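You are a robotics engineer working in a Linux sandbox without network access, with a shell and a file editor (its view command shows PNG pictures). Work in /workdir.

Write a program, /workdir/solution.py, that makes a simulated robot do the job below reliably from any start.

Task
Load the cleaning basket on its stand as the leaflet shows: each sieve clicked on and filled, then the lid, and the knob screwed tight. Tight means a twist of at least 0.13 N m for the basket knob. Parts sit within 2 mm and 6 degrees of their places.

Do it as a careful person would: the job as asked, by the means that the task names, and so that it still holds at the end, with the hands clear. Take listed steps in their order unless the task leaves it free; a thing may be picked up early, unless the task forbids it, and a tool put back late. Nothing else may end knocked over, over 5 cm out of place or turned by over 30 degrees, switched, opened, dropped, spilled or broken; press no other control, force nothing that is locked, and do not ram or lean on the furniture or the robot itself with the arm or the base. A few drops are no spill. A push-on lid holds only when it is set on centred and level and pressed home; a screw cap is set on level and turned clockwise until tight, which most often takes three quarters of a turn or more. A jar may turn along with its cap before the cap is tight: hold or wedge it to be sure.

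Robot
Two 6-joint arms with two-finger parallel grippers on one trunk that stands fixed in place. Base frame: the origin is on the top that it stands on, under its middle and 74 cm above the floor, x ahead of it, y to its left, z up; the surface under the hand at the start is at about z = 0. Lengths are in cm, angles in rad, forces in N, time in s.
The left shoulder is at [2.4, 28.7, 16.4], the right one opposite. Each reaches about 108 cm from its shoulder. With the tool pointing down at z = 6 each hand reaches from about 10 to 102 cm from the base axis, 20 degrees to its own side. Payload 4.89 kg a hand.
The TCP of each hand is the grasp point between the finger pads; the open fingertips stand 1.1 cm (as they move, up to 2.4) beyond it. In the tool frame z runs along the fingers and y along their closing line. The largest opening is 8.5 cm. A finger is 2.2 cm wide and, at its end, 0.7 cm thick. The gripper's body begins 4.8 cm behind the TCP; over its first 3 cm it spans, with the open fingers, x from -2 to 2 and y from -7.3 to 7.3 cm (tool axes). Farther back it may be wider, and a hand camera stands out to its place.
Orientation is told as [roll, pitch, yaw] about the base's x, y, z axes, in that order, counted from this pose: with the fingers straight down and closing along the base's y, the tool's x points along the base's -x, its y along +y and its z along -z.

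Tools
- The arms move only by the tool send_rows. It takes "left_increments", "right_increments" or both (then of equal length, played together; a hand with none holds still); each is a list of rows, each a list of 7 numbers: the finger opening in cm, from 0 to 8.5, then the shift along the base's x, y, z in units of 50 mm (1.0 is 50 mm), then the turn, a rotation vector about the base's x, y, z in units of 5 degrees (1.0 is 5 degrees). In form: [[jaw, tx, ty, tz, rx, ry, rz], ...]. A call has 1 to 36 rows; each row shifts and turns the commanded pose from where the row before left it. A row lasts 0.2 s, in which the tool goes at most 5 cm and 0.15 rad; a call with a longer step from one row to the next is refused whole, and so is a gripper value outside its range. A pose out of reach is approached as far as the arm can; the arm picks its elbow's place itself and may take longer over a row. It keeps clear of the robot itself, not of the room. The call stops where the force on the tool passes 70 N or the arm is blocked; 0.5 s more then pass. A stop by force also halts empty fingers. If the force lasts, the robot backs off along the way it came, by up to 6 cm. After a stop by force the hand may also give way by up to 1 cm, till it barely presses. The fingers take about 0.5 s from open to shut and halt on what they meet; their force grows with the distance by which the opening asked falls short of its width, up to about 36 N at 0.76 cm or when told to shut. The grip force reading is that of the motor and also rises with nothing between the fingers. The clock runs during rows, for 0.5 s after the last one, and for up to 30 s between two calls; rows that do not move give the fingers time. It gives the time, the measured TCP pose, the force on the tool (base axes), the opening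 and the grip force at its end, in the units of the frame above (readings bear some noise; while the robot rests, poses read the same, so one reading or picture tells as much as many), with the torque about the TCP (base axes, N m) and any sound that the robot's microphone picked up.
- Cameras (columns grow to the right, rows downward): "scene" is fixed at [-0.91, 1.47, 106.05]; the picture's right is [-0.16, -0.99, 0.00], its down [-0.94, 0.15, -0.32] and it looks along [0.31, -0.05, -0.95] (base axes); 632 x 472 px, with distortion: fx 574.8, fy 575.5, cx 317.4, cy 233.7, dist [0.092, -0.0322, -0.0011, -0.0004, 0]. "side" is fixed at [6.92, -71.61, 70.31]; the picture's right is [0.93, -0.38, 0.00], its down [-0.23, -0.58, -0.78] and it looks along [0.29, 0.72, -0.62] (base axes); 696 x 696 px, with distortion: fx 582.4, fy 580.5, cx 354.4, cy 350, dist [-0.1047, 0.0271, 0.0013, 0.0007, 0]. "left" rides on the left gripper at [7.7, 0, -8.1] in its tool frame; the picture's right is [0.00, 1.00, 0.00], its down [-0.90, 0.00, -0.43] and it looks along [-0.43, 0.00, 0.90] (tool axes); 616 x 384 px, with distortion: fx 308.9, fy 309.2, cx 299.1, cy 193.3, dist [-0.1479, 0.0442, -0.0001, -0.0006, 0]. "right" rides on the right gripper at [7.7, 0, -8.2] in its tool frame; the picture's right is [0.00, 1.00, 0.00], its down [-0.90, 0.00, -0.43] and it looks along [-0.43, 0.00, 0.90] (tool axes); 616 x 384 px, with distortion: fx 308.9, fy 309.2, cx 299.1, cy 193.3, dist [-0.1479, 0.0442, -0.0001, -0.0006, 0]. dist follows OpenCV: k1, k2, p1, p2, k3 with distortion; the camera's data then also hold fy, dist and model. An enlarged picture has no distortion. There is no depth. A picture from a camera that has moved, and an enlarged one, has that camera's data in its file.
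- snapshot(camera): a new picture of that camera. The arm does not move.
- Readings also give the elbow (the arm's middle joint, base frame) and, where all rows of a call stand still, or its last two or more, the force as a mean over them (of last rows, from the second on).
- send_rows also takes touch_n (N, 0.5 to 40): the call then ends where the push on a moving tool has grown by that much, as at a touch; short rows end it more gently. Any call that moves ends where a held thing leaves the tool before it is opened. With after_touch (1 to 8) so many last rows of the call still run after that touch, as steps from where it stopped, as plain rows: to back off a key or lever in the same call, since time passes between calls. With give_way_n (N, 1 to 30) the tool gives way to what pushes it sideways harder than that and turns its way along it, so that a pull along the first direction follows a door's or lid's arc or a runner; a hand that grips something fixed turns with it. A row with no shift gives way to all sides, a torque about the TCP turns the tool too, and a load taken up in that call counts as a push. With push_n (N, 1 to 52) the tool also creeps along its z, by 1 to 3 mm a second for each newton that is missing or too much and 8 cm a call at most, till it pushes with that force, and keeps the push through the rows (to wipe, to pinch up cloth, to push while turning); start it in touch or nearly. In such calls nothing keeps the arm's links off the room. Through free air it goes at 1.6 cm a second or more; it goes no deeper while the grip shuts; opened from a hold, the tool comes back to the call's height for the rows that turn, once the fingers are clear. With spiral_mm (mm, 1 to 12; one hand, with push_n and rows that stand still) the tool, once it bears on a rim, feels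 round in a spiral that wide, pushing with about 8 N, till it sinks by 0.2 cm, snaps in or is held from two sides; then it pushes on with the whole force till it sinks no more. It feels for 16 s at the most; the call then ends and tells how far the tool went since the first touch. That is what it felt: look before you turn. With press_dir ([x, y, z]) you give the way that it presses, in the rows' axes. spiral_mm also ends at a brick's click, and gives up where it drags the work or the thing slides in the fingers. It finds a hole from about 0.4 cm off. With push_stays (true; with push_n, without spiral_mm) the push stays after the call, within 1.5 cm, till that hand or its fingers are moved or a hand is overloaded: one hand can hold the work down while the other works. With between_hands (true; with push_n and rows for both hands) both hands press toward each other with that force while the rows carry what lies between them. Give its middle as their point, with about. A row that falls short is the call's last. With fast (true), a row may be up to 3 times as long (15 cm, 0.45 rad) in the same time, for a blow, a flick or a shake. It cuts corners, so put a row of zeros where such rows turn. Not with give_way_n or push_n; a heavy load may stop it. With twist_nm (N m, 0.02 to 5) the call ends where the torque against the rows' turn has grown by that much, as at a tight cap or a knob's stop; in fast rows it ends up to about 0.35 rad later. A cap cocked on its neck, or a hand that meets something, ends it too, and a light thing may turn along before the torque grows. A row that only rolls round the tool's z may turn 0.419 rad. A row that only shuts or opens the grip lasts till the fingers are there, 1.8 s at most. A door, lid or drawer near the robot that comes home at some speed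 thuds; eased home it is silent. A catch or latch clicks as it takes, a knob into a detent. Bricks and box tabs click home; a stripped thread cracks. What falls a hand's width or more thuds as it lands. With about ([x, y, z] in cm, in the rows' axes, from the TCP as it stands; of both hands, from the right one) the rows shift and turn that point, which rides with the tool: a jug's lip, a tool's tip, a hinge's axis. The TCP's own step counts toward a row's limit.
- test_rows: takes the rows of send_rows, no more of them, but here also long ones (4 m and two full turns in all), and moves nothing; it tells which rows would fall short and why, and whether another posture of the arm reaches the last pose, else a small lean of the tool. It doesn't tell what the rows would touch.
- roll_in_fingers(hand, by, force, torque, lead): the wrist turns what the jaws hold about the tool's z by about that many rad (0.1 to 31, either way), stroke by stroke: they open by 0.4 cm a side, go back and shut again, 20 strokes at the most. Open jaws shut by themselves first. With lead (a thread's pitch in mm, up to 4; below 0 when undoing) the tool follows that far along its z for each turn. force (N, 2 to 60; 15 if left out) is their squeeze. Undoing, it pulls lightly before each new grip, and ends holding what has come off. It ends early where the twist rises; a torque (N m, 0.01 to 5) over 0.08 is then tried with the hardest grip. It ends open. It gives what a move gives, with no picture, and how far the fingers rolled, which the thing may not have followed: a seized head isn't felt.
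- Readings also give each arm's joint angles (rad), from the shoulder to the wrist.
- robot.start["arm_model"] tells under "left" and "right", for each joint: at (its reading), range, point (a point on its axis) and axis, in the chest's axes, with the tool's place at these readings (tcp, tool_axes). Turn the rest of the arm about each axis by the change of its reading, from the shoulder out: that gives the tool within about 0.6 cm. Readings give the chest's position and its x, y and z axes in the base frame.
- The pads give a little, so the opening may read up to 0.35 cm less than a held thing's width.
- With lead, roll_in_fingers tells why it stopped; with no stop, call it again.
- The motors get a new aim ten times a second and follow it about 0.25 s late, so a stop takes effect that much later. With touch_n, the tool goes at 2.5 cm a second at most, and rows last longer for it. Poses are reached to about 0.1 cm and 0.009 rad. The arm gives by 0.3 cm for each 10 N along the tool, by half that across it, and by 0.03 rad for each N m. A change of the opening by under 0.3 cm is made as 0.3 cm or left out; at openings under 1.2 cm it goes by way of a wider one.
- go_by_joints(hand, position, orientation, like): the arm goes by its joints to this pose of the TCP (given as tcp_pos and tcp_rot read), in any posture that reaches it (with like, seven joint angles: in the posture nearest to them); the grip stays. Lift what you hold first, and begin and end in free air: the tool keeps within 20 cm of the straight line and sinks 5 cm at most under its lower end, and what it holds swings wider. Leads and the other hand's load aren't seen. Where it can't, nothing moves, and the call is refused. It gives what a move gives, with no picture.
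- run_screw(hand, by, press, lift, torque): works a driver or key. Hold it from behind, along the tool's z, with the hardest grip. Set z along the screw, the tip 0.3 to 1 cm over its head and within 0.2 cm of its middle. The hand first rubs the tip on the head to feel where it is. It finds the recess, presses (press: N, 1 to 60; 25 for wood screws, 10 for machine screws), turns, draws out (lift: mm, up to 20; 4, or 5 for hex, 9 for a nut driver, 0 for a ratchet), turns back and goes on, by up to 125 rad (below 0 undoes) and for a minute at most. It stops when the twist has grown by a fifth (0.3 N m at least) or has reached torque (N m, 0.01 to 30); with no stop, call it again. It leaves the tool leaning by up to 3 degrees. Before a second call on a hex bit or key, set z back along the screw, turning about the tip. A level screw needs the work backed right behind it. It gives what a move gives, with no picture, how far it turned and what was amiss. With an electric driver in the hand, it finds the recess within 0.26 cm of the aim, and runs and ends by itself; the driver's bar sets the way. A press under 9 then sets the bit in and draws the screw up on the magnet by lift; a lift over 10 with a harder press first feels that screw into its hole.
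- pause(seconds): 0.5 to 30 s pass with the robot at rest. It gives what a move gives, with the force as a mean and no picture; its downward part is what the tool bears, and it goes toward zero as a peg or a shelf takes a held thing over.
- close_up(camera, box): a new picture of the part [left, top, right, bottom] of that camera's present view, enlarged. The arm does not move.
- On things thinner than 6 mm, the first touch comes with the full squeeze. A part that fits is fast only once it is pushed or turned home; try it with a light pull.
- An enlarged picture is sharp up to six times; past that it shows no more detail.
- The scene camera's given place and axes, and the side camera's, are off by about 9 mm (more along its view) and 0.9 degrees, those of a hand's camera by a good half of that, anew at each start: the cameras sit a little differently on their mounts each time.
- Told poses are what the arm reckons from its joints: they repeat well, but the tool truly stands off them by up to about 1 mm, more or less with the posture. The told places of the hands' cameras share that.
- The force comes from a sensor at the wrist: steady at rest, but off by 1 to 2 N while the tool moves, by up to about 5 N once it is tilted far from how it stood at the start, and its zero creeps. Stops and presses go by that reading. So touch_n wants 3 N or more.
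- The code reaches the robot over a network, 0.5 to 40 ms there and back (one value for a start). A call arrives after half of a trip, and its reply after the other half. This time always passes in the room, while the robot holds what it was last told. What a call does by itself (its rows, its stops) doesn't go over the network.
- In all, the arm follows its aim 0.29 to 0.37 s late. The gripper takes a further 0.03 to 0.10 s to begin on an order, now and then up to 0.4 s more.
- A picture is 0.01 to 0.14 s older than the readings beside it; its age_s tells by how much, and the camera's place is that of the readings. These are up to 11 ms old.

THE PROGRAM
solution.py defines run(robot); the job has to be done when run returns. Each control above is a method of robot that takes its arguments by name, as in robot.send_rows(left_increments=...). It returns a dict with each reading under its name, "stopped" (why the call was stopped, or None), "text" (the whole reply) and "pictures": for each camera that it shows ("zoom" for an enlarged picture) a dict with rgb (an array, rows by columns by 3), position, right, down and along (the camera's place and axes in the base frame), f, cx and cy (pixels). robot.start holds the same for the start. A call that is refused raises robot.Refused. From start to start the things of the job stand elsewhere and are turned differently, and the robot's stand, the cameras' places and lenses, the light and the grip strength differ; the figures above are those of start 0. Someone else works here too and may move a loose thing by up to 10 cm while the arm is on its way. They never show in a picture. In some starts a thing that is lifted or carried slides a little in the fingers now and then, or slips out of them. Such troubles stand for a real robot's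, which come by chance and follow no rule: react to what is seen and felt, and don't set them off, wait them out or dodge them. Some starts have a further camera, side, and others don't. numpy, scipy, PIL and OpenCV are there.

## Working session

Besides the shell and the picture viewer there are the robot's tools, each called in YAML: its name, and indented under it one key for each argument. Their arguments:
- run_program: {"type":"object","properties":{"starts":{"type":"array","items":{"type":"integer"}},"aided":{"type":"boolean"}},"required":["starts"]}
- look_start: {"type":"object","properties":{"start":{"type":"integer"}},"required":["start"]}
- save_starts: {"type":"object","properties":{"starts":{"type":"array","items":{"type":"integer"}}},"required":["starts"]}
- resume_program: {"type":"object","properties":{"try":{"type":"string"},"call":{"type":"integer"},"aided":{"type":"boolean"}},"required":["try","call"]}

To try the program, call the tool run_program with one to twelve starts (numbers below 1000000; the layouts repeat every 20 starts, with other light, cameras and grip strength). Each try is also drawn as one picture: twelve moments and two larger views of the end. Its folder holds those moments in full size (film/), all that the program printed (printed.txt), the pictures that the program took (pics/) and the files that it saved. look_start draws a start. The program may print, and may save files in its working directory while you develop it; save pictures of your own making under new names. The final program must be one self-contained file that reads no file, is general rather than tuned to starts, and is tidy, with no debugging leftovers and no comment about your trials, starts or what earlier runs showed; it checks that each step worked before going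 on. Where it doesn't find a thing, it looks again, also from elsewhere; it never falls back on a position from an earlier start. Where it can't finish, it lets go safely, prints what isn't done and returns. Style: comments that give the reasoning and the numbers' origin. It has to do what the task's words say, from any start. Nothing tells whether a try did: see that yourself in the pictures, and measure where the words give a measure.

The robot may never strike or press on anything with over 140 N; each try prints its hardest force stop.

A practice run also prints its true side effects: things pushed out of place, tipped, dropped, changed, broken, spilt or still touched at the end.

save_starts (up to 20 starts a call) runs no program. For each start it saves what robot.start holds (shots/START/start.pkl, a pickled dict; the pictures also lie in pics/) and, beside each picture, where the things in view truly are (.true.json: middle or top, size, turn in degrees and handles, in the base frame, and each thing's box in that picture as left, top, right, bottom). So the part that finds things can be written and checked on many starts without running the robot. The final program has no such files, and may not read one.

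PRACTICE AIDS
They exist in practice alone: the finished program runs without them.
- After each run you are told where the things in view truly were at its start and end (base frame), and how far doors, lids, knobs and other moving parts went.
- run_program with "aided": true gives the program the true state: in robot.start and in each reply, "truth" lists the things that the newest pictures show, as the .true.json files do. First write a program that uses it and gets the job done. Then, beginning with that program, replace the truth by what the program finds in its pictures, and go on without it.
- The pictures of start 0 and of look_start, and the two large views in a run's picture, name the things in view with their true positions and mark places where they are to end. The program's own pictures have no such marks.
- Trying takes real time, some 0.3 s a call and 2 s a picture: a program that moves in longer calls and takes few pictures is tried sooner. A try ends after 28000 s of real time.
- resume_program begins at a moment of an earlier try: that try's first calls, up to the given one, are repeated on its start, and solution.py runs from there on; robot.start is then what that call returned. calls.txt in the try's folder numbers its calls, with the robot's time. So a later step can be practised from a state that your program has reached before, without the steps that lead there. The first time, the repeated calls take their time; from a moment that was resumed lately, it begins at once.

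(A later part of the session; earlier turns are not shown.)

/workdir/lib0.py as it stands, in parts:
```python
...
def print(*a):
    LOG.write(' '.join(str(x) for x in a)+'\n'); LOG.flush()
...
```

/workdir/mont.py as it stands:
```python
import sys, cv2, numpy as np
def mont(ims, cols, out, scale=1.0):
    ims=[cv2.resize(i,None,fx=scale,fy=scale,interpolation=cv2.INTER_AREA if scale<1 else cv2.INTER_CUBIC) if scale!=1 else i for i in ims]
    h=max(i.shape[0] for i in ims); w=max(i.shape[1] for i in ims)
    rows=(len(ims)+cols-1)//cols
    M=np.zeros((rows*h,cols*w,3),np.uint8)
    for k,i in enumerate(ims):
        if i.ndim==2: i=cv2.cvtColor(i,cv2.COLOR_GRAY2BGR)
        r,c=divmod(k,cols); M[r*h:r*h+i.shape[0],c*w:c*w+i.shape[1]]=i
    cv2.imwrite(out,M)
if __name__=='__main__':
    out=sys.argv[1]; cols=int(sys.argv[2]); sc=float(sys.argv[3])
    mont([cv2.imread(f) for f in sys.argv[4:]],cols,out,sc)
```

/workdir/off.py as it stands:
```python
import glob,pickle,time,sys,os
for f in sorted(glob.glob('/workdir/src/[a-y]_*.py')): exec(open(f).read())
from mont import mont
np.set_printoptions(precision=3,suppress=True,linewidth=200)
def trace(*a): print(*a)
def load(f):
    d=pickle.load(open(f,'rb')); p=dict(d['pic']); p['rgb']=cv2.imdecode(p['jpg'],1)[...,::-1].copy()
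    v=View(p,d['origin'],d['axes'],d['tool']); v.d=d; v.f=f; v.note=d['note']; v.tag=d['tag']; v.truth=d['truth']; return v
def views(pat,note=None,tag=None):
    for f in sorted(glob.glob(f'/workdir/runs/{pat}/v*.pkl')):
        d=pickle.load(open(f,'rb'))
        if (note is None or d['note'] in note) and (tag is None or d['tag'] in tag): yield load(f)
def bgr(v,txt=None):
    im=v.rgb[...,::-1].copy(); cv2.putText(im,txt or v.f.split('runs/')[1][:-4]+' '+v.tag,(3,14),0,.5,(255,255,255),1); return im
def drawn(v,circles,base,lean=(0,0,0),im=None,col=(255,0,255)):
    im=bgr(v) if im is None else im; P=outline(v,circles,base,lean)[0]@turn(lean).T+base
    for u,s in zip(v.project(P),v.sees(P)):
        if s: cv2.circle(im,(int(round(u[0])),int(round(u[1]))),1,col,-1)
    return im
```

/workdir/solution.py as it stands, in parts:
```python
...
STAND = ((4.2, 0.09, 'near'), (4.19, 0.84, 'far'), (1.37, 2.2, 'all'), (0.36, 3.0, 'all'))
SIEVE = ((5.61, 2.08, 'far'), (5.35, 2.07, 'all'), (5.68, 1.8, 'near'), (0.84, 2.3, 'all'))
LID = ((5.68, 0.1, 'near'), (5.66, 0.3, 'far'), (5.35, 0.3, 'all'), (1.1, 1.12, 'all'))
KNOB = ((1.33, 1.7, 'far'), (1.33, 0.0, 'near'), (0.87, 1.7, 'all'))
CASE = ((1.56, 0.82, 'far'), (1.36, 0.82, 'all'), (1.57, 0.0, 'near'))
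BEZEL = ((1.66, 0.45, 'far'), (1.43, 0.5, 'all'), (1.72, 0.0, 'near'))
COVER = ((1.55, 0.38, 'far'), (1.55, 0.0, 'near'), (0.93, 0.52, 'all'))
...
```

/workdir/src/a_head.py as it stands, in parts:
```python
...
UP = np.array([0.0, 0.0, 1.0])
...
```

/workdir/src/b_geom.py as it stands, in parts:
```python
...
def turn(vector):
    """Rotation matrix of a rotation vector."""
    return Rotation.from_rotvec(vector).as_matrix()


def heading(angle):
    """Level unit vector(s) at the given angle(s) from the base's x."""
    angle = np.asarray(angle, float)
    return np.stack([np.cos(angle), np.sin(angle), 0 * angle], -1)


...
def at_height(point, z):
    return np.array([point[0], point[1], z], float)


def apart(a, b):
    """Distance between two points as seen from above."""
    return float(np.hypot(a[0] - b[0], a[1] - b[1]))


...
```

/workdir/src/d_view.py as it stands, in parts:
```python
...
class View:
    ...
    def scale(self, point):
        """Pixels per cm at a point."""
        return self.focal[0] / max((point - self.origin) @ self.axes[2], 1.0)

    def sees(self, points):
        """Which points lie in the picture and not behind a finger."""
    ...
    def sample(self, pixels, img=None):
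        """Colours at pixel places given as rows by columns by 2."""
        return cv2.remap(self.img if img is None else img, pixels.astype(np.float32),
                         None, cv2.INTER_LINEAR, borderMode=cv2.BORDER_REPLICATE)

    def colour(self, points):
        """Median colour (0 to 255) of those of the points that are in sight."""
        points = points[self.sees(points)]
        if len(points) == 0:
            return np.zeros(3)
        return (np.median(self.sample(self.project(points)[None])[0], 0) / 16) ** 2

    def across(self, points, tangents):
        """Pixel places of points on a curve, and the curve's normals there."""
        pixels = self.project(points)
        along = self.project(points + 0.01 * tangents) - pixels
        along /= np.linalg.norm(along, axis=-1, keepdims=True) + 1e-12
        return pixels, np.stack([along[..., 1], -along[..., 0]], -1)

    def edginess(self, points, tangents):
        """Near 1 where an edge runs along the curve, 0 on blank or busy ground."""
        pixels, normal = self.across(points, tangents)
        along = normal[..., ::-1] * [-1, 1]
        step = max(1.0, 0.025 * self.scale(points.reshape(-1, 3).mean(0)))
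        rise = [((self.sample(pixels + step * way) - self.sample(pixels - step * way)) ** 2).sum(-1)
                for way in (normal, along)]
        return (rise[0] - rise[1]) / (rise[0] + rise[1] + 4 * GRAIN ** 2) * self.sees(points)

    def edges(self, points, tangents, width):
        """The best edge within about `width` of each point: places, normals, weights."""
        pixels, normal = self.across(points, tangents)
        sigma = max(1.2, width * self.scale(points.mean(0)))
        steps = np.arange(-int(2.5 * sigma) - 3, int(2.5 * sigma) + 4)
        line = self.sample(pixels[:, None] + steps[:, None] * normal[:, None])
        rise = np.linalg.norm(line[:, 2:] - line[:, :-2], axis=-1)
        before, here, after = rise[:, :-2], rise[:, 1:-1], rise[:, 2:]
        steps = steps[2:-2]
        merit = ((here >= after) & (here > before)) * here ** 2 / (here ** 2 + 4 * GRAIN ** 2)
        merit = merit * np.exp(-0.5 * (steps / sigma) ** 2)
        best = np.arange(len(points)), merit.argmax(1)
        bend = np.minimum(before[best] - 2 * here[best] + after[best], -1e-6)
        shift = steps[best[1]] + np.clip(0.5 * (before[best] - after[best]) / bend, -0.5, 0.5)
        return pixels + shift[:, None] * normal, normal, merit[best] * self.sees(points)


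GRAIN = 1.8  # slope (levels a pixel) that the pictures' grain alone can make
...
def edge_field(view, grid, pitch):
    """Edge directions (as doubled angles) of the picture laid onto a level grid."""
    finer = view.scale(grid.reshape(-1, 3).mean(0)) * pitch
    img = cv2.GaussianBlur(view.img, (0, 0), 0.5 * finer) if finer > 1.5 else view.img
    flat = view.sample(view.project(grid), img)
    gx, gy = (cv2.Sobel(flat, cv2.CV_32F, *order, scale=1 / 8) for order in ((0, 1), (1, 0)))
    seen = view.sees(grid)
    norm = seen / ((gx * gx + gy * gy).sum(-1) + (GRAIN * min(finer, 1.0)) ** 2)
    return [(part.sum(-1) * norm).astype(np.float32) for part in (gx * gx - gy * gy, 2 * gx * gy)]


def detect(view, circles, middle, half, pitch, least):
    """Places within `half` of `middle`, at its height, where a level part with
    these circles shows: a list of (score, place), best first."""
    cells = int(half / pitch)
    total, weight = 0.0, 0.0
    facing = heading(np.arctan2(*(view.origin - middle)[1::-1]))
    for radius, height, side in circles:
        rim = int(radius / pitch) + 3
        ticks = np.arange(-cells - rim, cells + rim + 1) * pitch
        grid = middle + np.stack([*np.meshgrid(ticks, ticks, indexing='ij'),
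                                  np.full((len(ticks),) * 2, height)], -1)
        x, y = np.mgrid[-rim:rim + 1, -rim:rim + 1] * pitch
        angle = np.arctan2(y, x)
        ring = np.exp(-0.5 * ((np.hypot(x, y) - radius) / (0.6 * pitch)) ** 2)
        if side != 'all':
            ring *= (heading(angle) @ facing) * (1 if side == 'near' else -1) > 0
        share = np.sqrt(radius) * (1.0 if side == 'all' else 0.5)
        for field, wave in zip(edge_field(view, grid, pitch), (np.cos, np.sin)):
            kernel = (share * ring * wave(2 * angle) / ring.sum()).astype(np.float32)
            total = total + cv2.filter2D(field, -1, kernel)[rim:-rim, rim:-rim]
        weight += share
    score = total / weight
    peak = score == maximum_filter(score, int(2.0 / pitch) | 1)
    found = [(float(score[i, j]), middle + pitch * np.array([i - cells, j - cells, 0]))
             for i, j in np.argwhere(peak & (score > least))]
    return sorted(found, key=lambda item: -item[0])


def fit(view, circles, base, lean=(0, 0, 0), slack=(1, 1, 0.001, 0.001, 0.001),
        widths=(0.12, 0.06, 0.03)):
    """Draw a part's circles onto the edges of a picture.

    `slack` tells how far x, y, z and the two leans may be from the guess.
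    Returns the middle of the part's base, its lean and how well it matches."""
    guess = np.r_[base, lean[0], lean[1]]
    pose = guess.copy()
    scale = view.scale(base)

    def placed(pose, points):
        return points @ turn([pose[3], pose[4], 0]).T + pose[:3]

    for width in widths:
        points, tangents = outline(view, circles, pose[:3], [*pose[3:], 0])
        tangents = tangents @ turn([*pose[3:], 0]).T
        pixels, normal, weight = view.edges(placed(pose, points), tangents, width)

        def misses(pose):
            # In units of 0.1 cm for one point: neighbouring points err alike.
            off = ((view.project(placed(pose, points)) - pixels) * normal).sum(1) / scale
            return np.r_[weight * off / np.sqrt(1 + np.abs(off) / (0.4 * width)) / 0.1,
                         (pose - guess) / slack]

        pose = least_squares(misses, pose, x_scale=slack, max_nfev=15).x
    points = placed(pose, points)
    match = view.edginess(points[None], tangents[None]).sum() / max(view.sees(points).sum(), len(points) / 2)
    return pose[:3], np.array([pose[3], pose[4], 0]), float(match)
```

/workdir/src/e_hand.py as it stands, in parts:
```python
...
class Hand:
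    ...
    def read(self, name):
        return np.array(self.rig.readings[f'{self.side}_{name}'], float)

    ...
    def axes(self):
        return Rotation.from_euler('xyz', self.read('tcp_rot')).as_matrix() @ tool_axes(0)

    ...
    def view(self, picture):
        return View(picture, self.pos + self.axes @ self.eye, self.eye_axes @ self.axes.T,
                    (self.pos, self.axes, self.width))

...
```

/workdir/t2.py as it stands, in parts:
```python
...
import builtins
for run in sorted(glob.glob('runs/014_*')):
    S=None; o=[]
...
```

```bash
cd /workdir && python3 - <<'EOF'
s=open('src/d_view.py').read()
old=s[s.index("    def edginess("):s.index("    def edges(")]
new='''    def edginess(self, points, tangents):
        """Near 1 where an edge runs right on the curve, 0 on blank or busy ground."""
        pixels, normal = self.across(points, tangents)
        step = max(1.0, 0.02 * self.scale(points.reshape(-1, 3).mean(0)))

        def rise(way, aside=0):
            middle = pixels + aside * step * normal
            return ((self.sample(middle + step * way) - self.sample(middle - step * way)) ** 2).sum(-1)

        over, along = rise(normal), rise(normal[..., ::-1] * [-1, 1])
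        steepest = np.maximum(over, np.maximum(rise(normal, -1.5), rise(normal, 1.5)))
        return (over - along) / (steepest + along + 4 * GRAIN ** 2) * self.sees(points)

'''
s=s.replace(old,new)
s=s.replace('''    seen = view.sees(grid)
    norm = seen / ((gx * gx + gy * gy).sum(-1) + (GRAIN * min(finer, 1.0)) ** 2)
''','''    # Measured against the steepest slope nearby, faint edges count as much as
    # strong ones, and each stays thin.
    steepest = cv2.dilate((gx * gx + gy * gy).sum(-1), np.ones((3, 3)))
    norm = view.sees(grid) / (steepest + (GRAIN * min(finer, 1.0)) ** 2)
''')
s=s.replace("(0.6 * pitch)","(0.5 * pitch)")
s+='''

def pinpoint(view, circles, guesses, half, **options):
    """The best fit of a part that lies within `half` of one of the guesses."""
    pitch = max(0.05 if circles[0][0] < 3 else 0.07, half / 60)
    fits = [fit(view, circles, place, **options) for guess in guesses
            for _, place in detect(view, circles, guess, half, pitch, 0.05)[:1]]
    return max(fits, key=lambda found: found[2], default=(guesses[0], np.zeros(3), 0.0))
'''
s=s.replace("widths=(0.12, 0.06, 0.03)","widths=(0.08, 0.05, 0.03)")
open('src/d_view.py','w').write(s)
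EOF
cat > recal.py <<'EOF'
from off import *
def remount(v,eye,ax):
    v.origin=v.tool[0]+v.tool[1]@eye; v.axes=ax@v.tool[1].T
out=[]
for run in sorted(glob.glob('runs/01[45]_*')):
    V=list(views(run[5:])); groups=[]
    for i,v in enumerate(V):
        if v.tag=='calibrate' and V[i-1].tag!='calibrate': groups.append([])
        if groups: groups[-1].append(v)
    for G in groups:
        C=[v for v in G if v.tag=='calibrate']; v=C[0]; eye=(v.origin-v.tool[0])@v.tool[1]; ax=v.axes@v.tool[1]; S=at_height(C[1].tool[0]-[3,7,0],0); ob=[]; t0=time.time()
        for v in C:
            ray=(S-v.origin)/-(S-v.origin)[2]
            b,l,m=pinpoint(v,STAND,[S+ray*d for d in np.arange(-1.5,1.6,.5)],1.5,slack=(1,1,1,.02,.02),widths=(.12,.08,.05,.03)); ob.append((v.tool[0],v.tool[1],v.axes@(b-v.origin),m))
        def f(x): return np.r_[np.concatenate([t+R@(eye+x[:3]+l@(turn(x[3:6])@ax))-at_height(x[6:],0) for t,R,l,m in ob])/.03,x[:3]/.7,x[3:6]/.01]
        x=least_squares(f,np.r_[np.zeros(6),S[:2]],loss='soft_l1').x; print(run[5:],x,np.abs(f(x)[:-6].reshape(-1,3)).max(0)*.03,np.round([o[3] for o in ob],2),round(time.time()-t0,1))
        for v in G: remount(v,eye+x[:3],turn(x[3:6])@ax); out.append((v.f,v.origin,v.axes))
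pickle.dump(out,open('remount.pkl','wb'))
EOF
python3 recal.py
```

```text
014_start0 [-0.124 -0.224 -0.127  0.007 -0.011 -0.002 30.48  -0.004] [0.012 0.008 0.03 ] [0.95 0.97 0.89 0.86 0.9  0.89] 4.7
014_start0 [-0.583  0.189  0.909  0.001  0.007  0.002 30.513  0.012] [0.009 0.021 0.058] [0.95 0.92 0.86 0.87 0.87 0.97] 4.2
014_start1 [ 0.742  0.115 -0.679  0.005  0.001 -0.005 30.47  -0.002] [0.007 0.009 0.03 ] [0.93 0.97 0.88 0.88 0.93 0.84] 4.5
014_start1 [ 0.13   0.249  0.232  0.006 -0.005 -0.001 30.459 -0.022] [0.011 0.011 0.053] [0.96 0.89 0.82 0.87 0.83 0.96] 4.5
014_start15 [ -0.946   0.625   0.062  -0.008  -0.006   0.005  30.517 -10.021] [0.008 0.017 0.059] [0.9  0.94 0.85 0.83 0.84 0.83] 4.5
014_start15 [  0.023  -0.445  -0.207  -0.003  -0.006   0.003  30.495 -10.018] [0.014 0.025 0.011] [0.96 0.86 0.84 0.9  0.9  0.97] 4.3
014_start16 [-0.197  0.403  1.388 -0.002 -0.003 -0.002 25.438 -5.02 ] [0.015 0.033 0.038] [0.92 0.97 0.83 0.83 0.91 0.8 ] 4.4
014_start2 [ 0.485 -0.015 -0.672 -0.001  0.006 -0.002 30.521  0.042] [0.01  0.017 0.022] [0.9  0.95 0.88 0.87 0.9  0.85] 4.3
014_start2 [-0.066 -0.091  0.429 -0.     0.006  0.002 30.42   0.044] [0.014 0.005 0.065] [0.91 0.89 0.82 0.85 0.87 0.95] 4.3
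014_start3 [-0.069 -0.027  0.028 -0.004  0.012  0.007 25.509 -4.992] [0.007 0.015 0.049] [0.91 0.95 0.85 0.87 0.9  0.78] 4.4
014_start3 [-0.578  0.24  -0.312  0.01   0.006 -0.012 25.488 -5.038] [0.019 0.027 0.077] [0.97 0.9  0.86 0.87 0.89 0.97] 4.5
014_start8 [  0.187   0.191   0.641   0.006   0.003  -0.003  30.541 -10.08 ] [0.005 0.027 0.076] [0.89 0.96 0.84 0.88 0.89 0.82] 4.7
014_start8 [  0.053  -0.825   0.61    0.005  -0.003   0.001  30.486 -10.006] [0.009 0.017 0.064] [0.93 0.85 0.85 0.86 0.9  0.95] 4.7
014_start9 [ 0.092 -0.098 -0.303 -0.002 -0.006  0.001 25.506 -9.998] [0.009 0.012 0.061] [0.9  0.96 0.85 0.87 0.89 0.82] 5.2
014_start9 [ -0.05    0.427   0.344  -0.007  -0.005   0.013  25.508 -10.014] [0.01  0.019 0.051] [0.92 0.85 0.8  0.9  0.88 0.96] 4.9
015_start0 [-0.087 -0.223 -0.107  0.008 -0.011 -0.001 30.468 -0.017] [0.007 0.02  0.032] [0.95 0.97 0.89 0.87 0.91 0.87] 4.4
015_start0 [-0.585  0.191  0.911  0.001  0.007  0.003 30.511  0.   ] [0.01  0.041 0.035] [0.95 0.92 0.83 0.87 0.87 0.97] 4.9
015_start3 [-0.095 -0.009  0.024 -0.005  0.013  0.005 25.517 -5.009] [0.016 0.014 0.068] [0.9  0.96 0.87 0.86 0.91 0.77] 4.1
015_start9 [ 0.102 -0.052 -0.3   -0.002 -0.005  0.    25.5   -9.992] [0.006 0.017 0.048] [0.91 0.97 0.86 0.88 0.9  0.85] 4.7
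```

```bash
cd /workdir && cat > t6.py <<'EOF'
from off import *
M={'red':(SIEVE,0,5.49,2.09),'yellow':(SIEVE,0,5.49,2.09),'blue':(BLUE,0,5.49,2.09),'gauze':(LID,0,5.49,.3),'steel':(CASE,1.6,1.45,.82),'bezel':(BEZEL,1.6,1.54,.5),'copper':(COVER,1.6,1.2,.45),'knob':(KNOB,0,1.1,1.53)}
a=np.arange(40)*np.pi/20
def lc(c): c=np.log(c+3); return np.array([c[0]-c[1],c[2]-c[1],c[1]])
V=[]
for f,o,ax in pickle.load(open('remount.pkl','rb')):
    d=pickle.load(open(f,'rb'))
    if d['note'] in M: V.append((f,o,ax,d['note']))
def get(n):
    for f,o,ax,note in V:
        if note==n: v=load(f); v.origin,v.axes=o,ax; yield v
if __name__=='__main__':
 for n,(m,z,r,h) in M.items():
    E=[];X=[]
    for v in get(n):
        t=[t for t in v.truth if n in t['name']]
        if not t: continue
        t=min(t,key=lambda t:apart(t['centre'],v.tool[0])); P=at_height(t['centre'],z); big=m[0][0]>3
        if apart(P,v.tool[0])>6: continue
        b,l,mt=pinpoint(v,m,[P+[.33,.12,0]],1.5); b2,l2,mt2=fit(v,m,b,slack=(1,1,1,.2,.2))
        E.append([mt,*(b-P)[:2],(b2-b)@-v.tool[1][:,0],b2[2]-z,np.linalg.norm(l2),*lc(v.colour(b+r*heading(a)+h*UP))])
        x=[]
        for k in (('red','blue','gauze') if big else ('steel','bezel','copper','knob')):
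            ray=b+h*UP-v.origin
            x.append(pinpoint(v,M[k][0],[at_height(v.origin+ray*(zz+M[k][3]-v.origin[2])/ray[2],zz) for zz in ((0,) if big else (0,.85,1.6))],.7)[2])
        X.append(np.r_[x,mt-np.array(x)])
    E=np.array(E); X=np.array(X); k=X.shape[1]//2; print(n,len(E),'\n  mean',E.mean(0),'\n  min ',E.min(0),'\n  max ',E.max(0),'\n  others max',X.max(0)[:k],'margin',X.min(0)[k:])
EOF
python3 t6.py
```

```text
red 25 
  mean [ 0.762 -0.023 -0.002  0.     0.005  0.003  0.846 -0.122  4.355] 
  min  [ 0.634 -0.065 -0.13  -0.009 -0.024  0.001  0.747 -0.169  4.065] 
  max  [ 0.925  0.043  0.048  0.019  0.036  0.008  0.936 -0.046  4.655] 
  others max [0.925 0.836 0.404] margin [-0.004  0.002  0.451]
yellow 12 
  mean [ 0.79   0.005 -0.016 -0.     0.011  0.002  0.199 -1.021  5.088] 
  min  [ 0.722 -0.091 -0.069 -0.009 -0.011  0.001  0.101 -1.229  4.779] 
  max  [ 0.935  0.096  0.049  0.013  0.063  0.005  0.291 -0.852  5.446] 
  others max [0.935 0.846 0.363] margin [-0.     0.019  0.455]
blue 13 
  mean [ 0.721 -0.026 -0.006 -0.002  0.009  0.002 -0.345  0.444  4.584] 
  min  [ 0.639 -0.084 -0.105 -0.016 -0.015  0.001 -0.41   0.38   4.295] 
  max  [ 0.91   0.061  0.088  0.011  0.05   0.005 -0.25   0.499  5.024] 
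  others max [0.817 0.909 0.325] margin [ 0.008 -0.021  0.411]
gauze 13 
  mean [ 0.807 -0.026 -0.033 -0.008  0.035  0.002  0.015  0.001  5.222] 
  min  [ 0.751 -0.056 -0.089 -0.017 -0.014  0.001 -0.039 -0.056  4.899] 
  max  [0.857 0.007 0.049 0.003 0.072 0.003 0.105 0.027 5.548] 
  others max [0.202 0.223 0.856] margin [ 0.558  0.538 -0.01 ]
steel 17 
  mean [ 0.678 -0.006 -0.005 -0.032  0.039  0.017 -0.001  0.046  4.798] 
  min  [ 0.547 -0.075 -0.052 -0.085 -0.048  0.005 -0.057 -0.026  4.402] 
  max  [0.881 0.045 0.096 0.017 0.117 0.029 0.076 0.116 5.551] 
  others max [0.881 0.518 0.407 0.512] margin [-0.002  0.096  0.183  0.134]
bezel 19 
  mean [ 0.751 -0.002  0.023  0.018 -0.04   0.005  0.176 -0.409  4.363] 
  min  [ 0.    -0.084 -0.041 -0.004 -0.079  0.    -0.074 -0.543  1.099] 
  max  [0.883 0.33  0.12  0.035 0.008 0.012 0.274 0.038 5.511] 
  others max [0.601 0.884 0.347 0.431] margin [-0.098 -0.003  0.     0.   ]
copper 20 
  mean [ 0.845  0.027  0.017  0.039 -0.068  0.008  0.309 -0.268  4.196] 
  min  [ 0.    -0.093 -0.061 -0.002 -0.108  0.     0.    -0.371  1.099] 
  max  [0.949 0.33  0.127 0.059 0.    0.015 0.408 0.    4.754] 
  others max [0.472 0.527 0.949 0.466] margin [ 0.     0.    -0.001  0.   ]
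knob 13 
  mean [ 0.79   0.005  0.016  0.008 -0.025  0.005  0.177 -0.673  4.757] 
  min  [ 0.695 -0.055 -0.051 -0.003 -0.051  0.002 -0.055 -0.914  4.103] 
  max  [ 0.909  0.049  0.061  0.03   0.006  0.012  0.296 -0.203  5.55 ] 
  others max [0.565 0.369 0.701 0.908] margin [ 0.268  0.384  0.203 -0.001]
```

```bash
cd /workdir && cat > t7.py <<'EOF'
from off import *
from t6 import M
RM={f:(o,a) for f,o,a in pickle.load(open('remount.pkl','rb'))}
ims=[]
for run in sorted(glob.glob('runs/014_*')):
    V=list(views(run[5:])); C=[v for v in V if v.tag=='calibrate']; mounts={}
    for s,v in zip((1,-1),C[::6]):
        o,a=RM[v.f]; mounts[s]=((o-v.tool[0])@v.tool[1],a@v.tool[1])
    T=json=None; T={}
    for v in V:
        for t in v.truth or []:
            if 'centre' in t: T[t['name'],round(t['centre'][0]),round(t['centre'][1])]=t
    for v in V:
        s=np.sign(v.tool[0][1])
        if v.note!='survey' and not(v.note=='tile' and v.dist[0]) or v.tool[0][0]>25 or s not in mounts: continue
        e,a=mounts[s]; v.origin=v.tool[0]+v.tool[1]@e; v.axes=a@v.tool[1].T; o=[]; t0=time.time(); ims.append(bgr(v))
        for n in (('red','gauze','knob') if s>0 else ('steel','bezel','copper','knob')):
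            m,z=M[n][:2]; d=detect(v,m,np.array([28,18*s,z]),28,.15,.1)[:14]
            def who(p):
                t=min(T.values(),key=lambda t:apart(t['centre'],p)); return t['name'].replace('empty ','').replace('basket ','')[:3] if apart(t['centre'],p)<1 else '---'
            o.append(f'   {n:6s} '+' '.join(f'{who(p)}{sc*100:.0f}' for sc,p in d))
        print(run[5:],s,round(time.time()-t0,1)); print('\n'.join(o))
mont(ims,4,'v/a.png',.75)
EOF
python3 t7.py
```

```text
014_start0 1.0 1.0
   red    yel56 red51 blu45 ---25 ---22 ---19 ---17 ---15 ---14 ---14 ---13 ---13 ---13 ---13
   gauze  ---47 red45 ---40 gau26 ---22 ---18 ---17 ---14 ---13 ---13 ---13 ---13 ---12 ---12
   knob   ---45 ---44 ---43 yel42 ---42 ---42 ---38 ---37 ---29 ---28 red27 ---25 ---23 ---23
014_start0 -1.0 1.0
   steel  ---64 cop56 ---54 cop53 cop53 ste45 ste44 gol43 gol41 gol40 ste40 ---32 ---31 ---30
   bezel  cop54 ---53 cop53 cop52 ---46 gol42 ste41 gol41 ste40 gol39 ste38 ---34 lar33 ---29
   copper cop55 cop52 kno48 gol46 cop45 ---45 gol42 gol41 ste40 ste38 gau38 ste34 ---33 win32
   knob   kno52 cop46 cop45 gol43 ---41 gol40 cop40 ste39 ste38 ste38 gol36 gau35 ---32 ---32
014_start1 1.0 0.9
   red    red54 yel53 blu47 ---30 ---21 ---18 ---17 ---15 ---15 ---15 ---15 ---14 ---13 ---13
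   gauze  yel48 red48 blu42 gau37 ---21 ---18 ---15 ---15 ---14 ---13 ---13 ---13 ---13 ---13
   knob   ---45 ---43 ---43 ---43 ---40 ---40 ---39 yel32 ---32 ---29 ---27 ---27 gau26 red26
014_start1 -1.0 0.9
   steel  ---70 cop58 cop58 ---57 gol54 cop53 gol53 gol50 ste47 ste44 ste44 ---40 ---36 ---36
   bezel  cop59 cop57 ---56 ---55 cop54 gol51 gol49 gol48 ste44 ste41 ste41 ---41 ---37 ---37
   copper ---57 ---54 ---51 kno50 gol50 cop50 gol50 gol50 ste49 ---47 cop47 ste43 ste43 ---41
   knob   kno54 gol48 ---47 ---47 gol46 ---46 ---45 gol43 ste42 cop41 cop41 ste41 ste39 ---38
014_start15 1.0 0.9
   red    red58 yel56 blu45 ---22 ---19 ---16 ---15 ---15 ---14 ---13 ---13 ---13 ---13 ---13
   gauze  ---52 yel50 blu44 ---22 ---17 kno15 ---14 ---14 ---13 gau13 ---13 ---13 ---12 ---11
   knob   kno45 ---44 ---40 ---40 ---39 ---39 ---34 yel33 ---31 red30 ---28 ---26 ---23 ---23
014_start15 -1.0 1.0
   steel  ---58 gol50 kno50 cop49 cop49 ste49 cop48 ste48 gol44 gol43 ---43 ---42 ste41 ---31
   bezel  cop53 gol52 cop48 kno48 cop46 ste46 ste44 gol44 ---44 gol41 ---40 ---39 ste38 ---31
   copper cop52 ---51 ---50 cop49 ---49 cop48 kno46 gol43 ste42 ---41 gol40 ---38 gol37 ste36
   knob   kno49 ste47 ---46 cop45 cop44 cop44 ste42 ---41 ---40 ste40 gau38 gol38 ---37 gol36
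014_start16 1.0 0.9
   red    yel55 red51 blu49 ---41 ---22 ---21 ---21 ---20 ---19 ---19 ---18 ---17 ---16 ---16
   gauze  gau51 yel49 red46 blu44 ---25 ---22 ---21 ---21 ---20 ---19 ---19 ---17 ---16 ---15
   knob   ---46 ---44 ---41 ---41 gau40 ---39 ---36 ---33 ---33 ---33 ---32 ---31 yel29 ---29
014_start2 1.0 0.9
   red    red55 yel52 blu45 ---31 ---20 ---18 ---16 ---15 ---14 ---14 ---13 ---13 ---12 ---12
   gauze  red48 yel45 gau43 ---39 ---21 ---15 ---15 ---15 ---13 ---13 ---12 ---12 ---12 ---12
   knob   ---54 ---54 ---48 ---46 kno44 ---44 ---42 ---37 gau35 red32 ---31 yel28 ---28 ---22
014_start2 -1.0 0.9
   steel  ---66 cop57 cop55 cop54 gol48 kno48 gol46 ---44 gol43 ste41 ste40 ---39 ---38 ste37
   bezel  cop55 cop54 cop51 ---49 gol48 kno45 gol44 ---44 gol44 ---39 ---37 ste36 ste35 ste34
   copper ---46 gol45 gol44 kno43 ste41 ste40 cop40 gau39 cop38 ste36 gol35 cop33 ---32 win31
   knob   kno43 ---43 gol42 gol42 gau40 ste38 gol36 ste35 ste34 cop32 cop32 ---31 cop30 win30
014_start3 1.0 0.9
   red    red54 blu48 yel47 ---36 ---22 ---22 ---22 ---22 ---21 ---17 ---17 ---15 ---15 ---15
   gauze  red49 gau48 blu45 yel38 ---24 ---23 ---22 ---22 ---20 ---17 ---16 ---15 ---14 ---14
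   knob   ---50 ---48 ---46 ---45 ---44 kno42 ---41 yel40 gau39 ---33 ---33 ---31 red28 ---27
014_start3 -1.0 0.9
   steel  ---59 cop55 cop53 cop50 gol50 ste48 ste47 ---45 kno44 ste44 gol42 gol40 ---40 ---35
   bezel  cop53 cop52 cop52 gol47 ste45 ste44 kno44 ---42 gol40 ste40 gol40 ---40 ---36 ---35
   copper ---49 ---47 ---47 cop47 cop44 gol44 kno43 cop42 ste42 ---42 gol38 ---38 ste36 ste36
   knob   ---48 ste47 ---45 cop43 ---43 gol43 gol42 ---42 cop41 kno41 ste40 ste40 cop40 ---36
014_start8 1.0 0.9
   red    red60 yel52 blu47 ---26 ---22 ---19 ---18 ---18 ---17 ---16 ---16 ---15 ---15 ---14
   gauze  red54 ---49 ---45 red41 gau24 ---23 ---16 ---15 ---14 ---13 ---13 ---13 ---13 ---13
   knob   ---54 ---50 ---50 ---45 ---44 ---41 ---36 yel33 ---33 ---30 red29 ---29 ---28 gau27
014_start8 -1.0 0.9
   steel  ---65 cop57 cop56 kno56 cop55 gol52 gol51 ---48 gol47 ---47 ste46 ste46 ste44 ---39
   bezel  cop59 cop57 cop56 ---54 ---52 ---51 gol49 gol47 ---46 gol44 ste41 ste41 ste40 ---37
   copper ---57 kno51 gol51 ---50 ---49 cop49 gol49 gol45 ---44 cop44 ste42 ste41 ---41 cop41
   knob   kno55 ---48 gol48 gol47 ---46 ---45 gol44 ---42 gau38 cop37 ste37 ste37 cop36 cop36
014_start9 1.0 0.9
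   red    yel54 red51 blu44 ---32 ---22 ---17 ---17 ---15 ---14 ---13 ---13 ---13 ---13 ---12
   gauze  yel48 red47 gau42 ---41 ---18 ---18 ---17 ---16 ---14 ---14 ---14 ---14 ---14 ---13
   knob   ---48 ---47 kno45 ---45 ---41 ---41 ---40 gau40 ---32 ---30 ---26 red25 yel25 ---23
014_start9 -1.0 0.9
   steel  ---59 cop55 cop55 gol53 gol52 cop52 gol52 ---48 ---46 kno46 ste42 ste42 ste40 ---37
   bezel  cop56 cop53 cop52 gol52 gol50 gol49 ---45 ---43 ---43 kno39 ste38 ste38 ste36 ---35
   copper ---47 ---47 gol45 gol45 kno43 gol43 ---42 gau40 ---40 cop39 ste39 ste39 ---37 ste36
   knob   ---47 ---46 ---46 kno45 gol42 gol42 gau41 ste39 ---38 gol37 cop34 cop33 cop32 ---32
```

View /workdir/v/a.png

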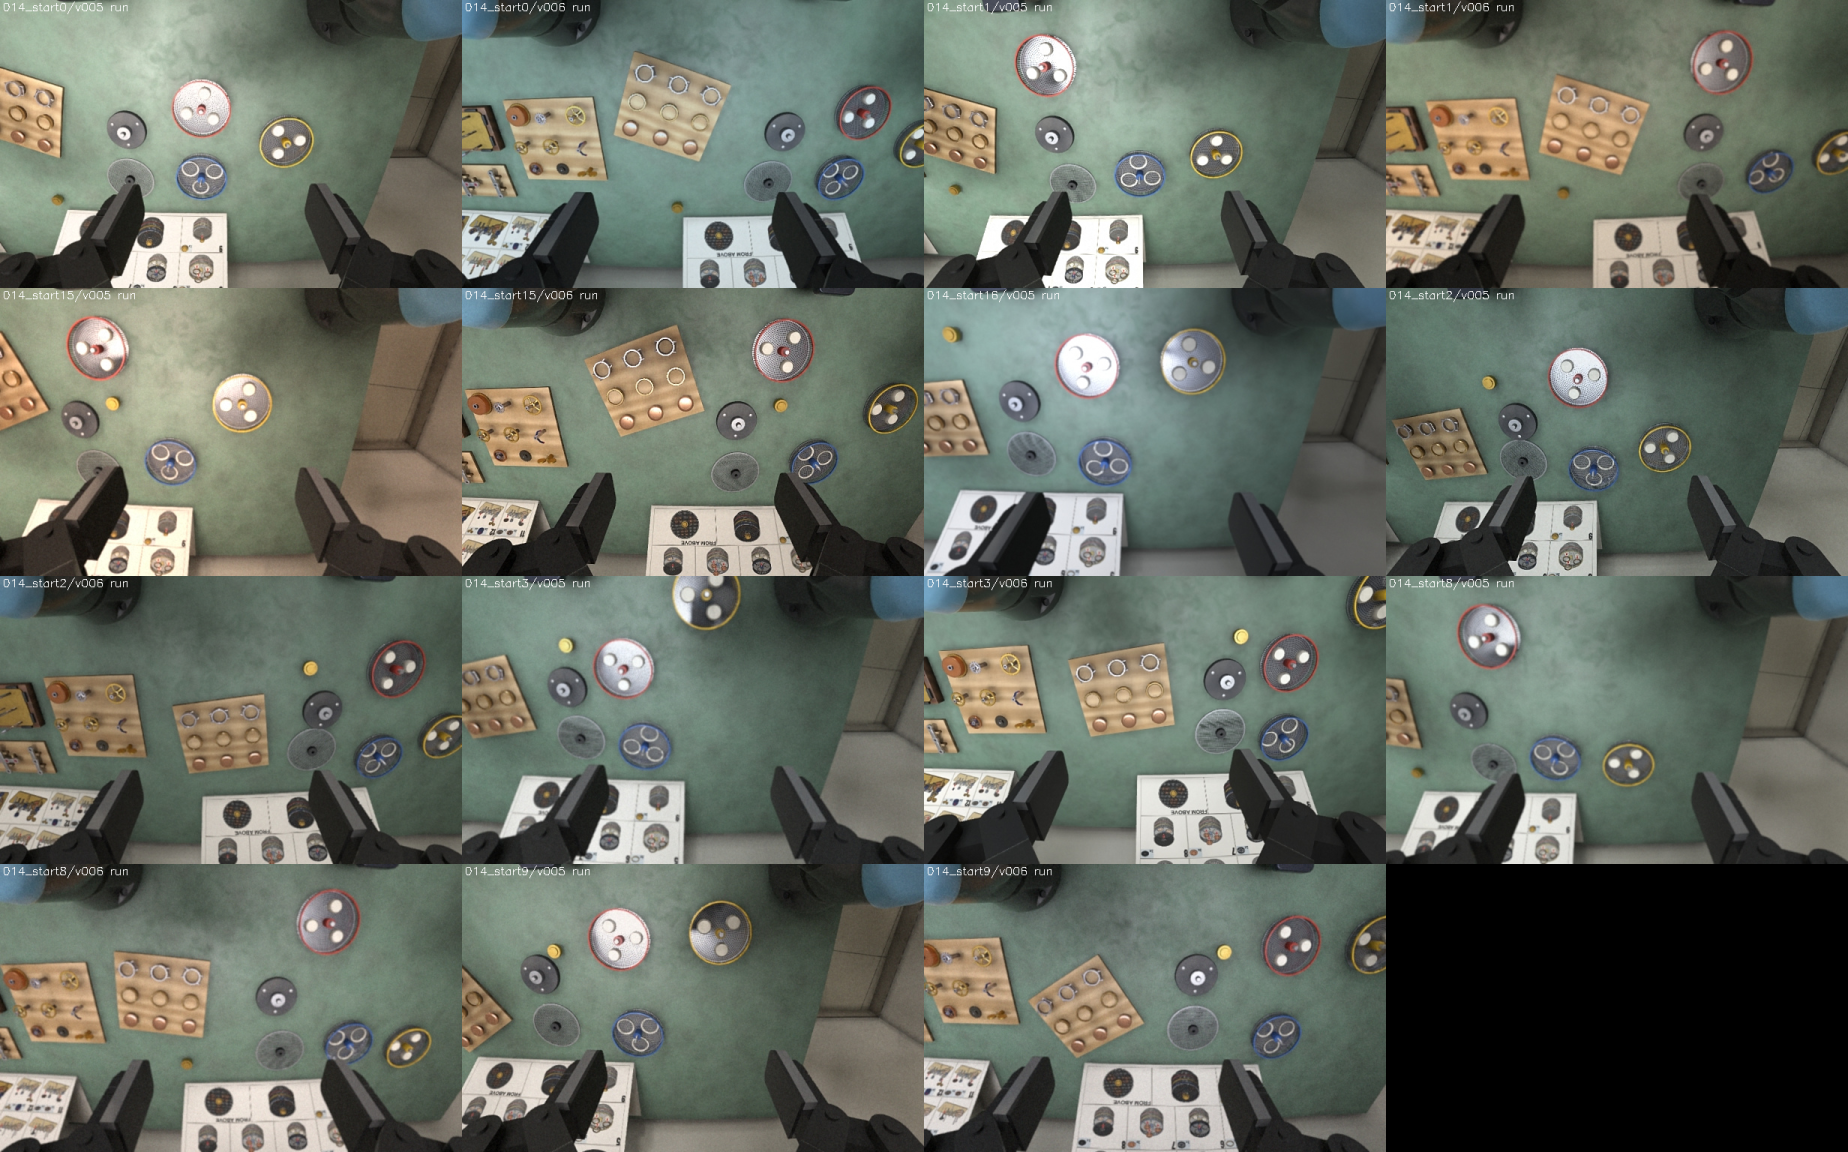

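```bash
cd /workdir; ls; ls src runs; cat src/a_head.py src/b_geom.py src/c_parts.py
```

```text
cal1.py
cal4.pkl
collect.py
collect2.py
collect3.py
dev.py
geo1.py
geo2.py
lib0.py
meas.py
mont.py
off.py
pics
recal.py
remount.pkl
runs
shots
solution.py
src
start0
t1.py
t2.py
t3.py
t4.py
t5.py
t6.py
t7.py
v
runs:
002_start4
003_start4
004_start4
005_start4
006_start4
007_start4
008_start4
009_start4
010_start4
011_start4
012_start4
013_start4
014_start0
014_start1
014_start15
014_start16
014_start2
014_start3
014_start8
014_start9
015_start0
015_start3
015_start9
016_start3
017_start3

src:
a_head.py
b_geom.py
c_parts.py
d_view.py
e_hand.py
"""Load the cleaning basket on its stand and screw its knob tight.

Every part is round, so each is described by the circles of its edges.  The
hand cameras are first calibrated on the fixed stand.  Then each part is found,
gripped, measured in the fingers, set on its seat and checked there; a step that
did not work is begun again from a fresh look.

Lengths are in cm, angles in rad, forces in N, all in the robot's base frame.
"""
from dataclasses import dataclass

import cv2
import numpy as np
from scipy.ndimage import maximum_filter
from scipy.optimize import least_squares
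from scipy.spatial.transform import Rotation

UP = np.array([0.0, 0.0, 1.0])
THIRD = 2 * np.pi / 3


# ------------------------------------------------------------------ geometry

def turn(vector):
    """Rotation matrix of a rotation vector."""
    return Rotation.from_rotvec(vector).as_matrix()


def heading(angle):
    """Level unit vector(s) at the given angle(s) from the base's x."""
    angle = np.asarray(angle, float)
    return np.stack([np.cos(angle), np.sin(angle), 0 * angle], -1)


def wrap(angle, period=2 * np.pi):
    """The angle's equivalent that lies nearest to zero."""
    return (angle + period / 2) % period - period / 2


def at_height(point, z):
    return np.array([point[0], point[1], z], float)


def apart(a, b):
    """Distance between two points as seen from above."""
    return float(np.hypot(a[0] - b[0], a[1] - b[1]))


def lean_of(axis):
    """The level rotation vector that tips the vertical onto the given axis."""
    side = np.cross(UP, axis)
    size = np.linalg.norm(side)
    return side * np.arctan2(size, axis[2]) / max(size, 1e-9)


def tool_axes(yaw, lean=(0, 0, 0)):
    """The tool's axes (columns): pointing down, turned by yaw, then leaned."""
    return turn(lean) @ turn(yaw * UP) @ np.diag([-1.0, 1.0, -1.0])


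def tip_reach(opening):
    """How far the fingertips stand beyond the TCP; they swing on an arc."""
    return float(np.interp(opening, [0, 2, 3, 4, 5, 6, 8.5],
                           [2.40, 2.43, 2.37, 2.26, 2.12, 1.90, 1.10]))


STAND = ((4.2, 0.06, 'near'), (4.17, 0.87, 'far'), (4.06, 1.02, 'near'), (1.37, 2.2, 'all'), (0.36, 3.0, 'all'))
SIEVE = ((5.35, 2.09, 'all'), (5.62, 2.08, 'all'), (0.84, 2.33, 'all'), (0.36, 3.13, 'all'))
BLUE = SIEVE[:3]+((0.21, 4.42, 'all'),)
LID = ((5.35, 0.27, 'all'), (5.62, 0.3, 'all'), (1.1, 1.09, 'far'), (0.34, 1.09, 'all'))
KNOB = ((1.30, 1.53, 'all'), (0.83, 1.72, 'all'), (0.9, 1.56, 'near'), (1.33, 0.48, 'near'))
CASE = ((1.37, 0.82, 'all'), (1.54, 0.82, 'all'), (1.55, 0.0, 'near'))
BEZEL = ((1.445, 0.49, 'all'), (1.635, 0.5, 'all'), (1.74, 0.37, 'far'), (1.74, 0.0, 'near'))
COVER = ((1.545, 0.33, 'far'), (1.54, 0.05, 'near'), (0.9, 0.49, 'all'), (0.97, 0.5, 'all'))
```

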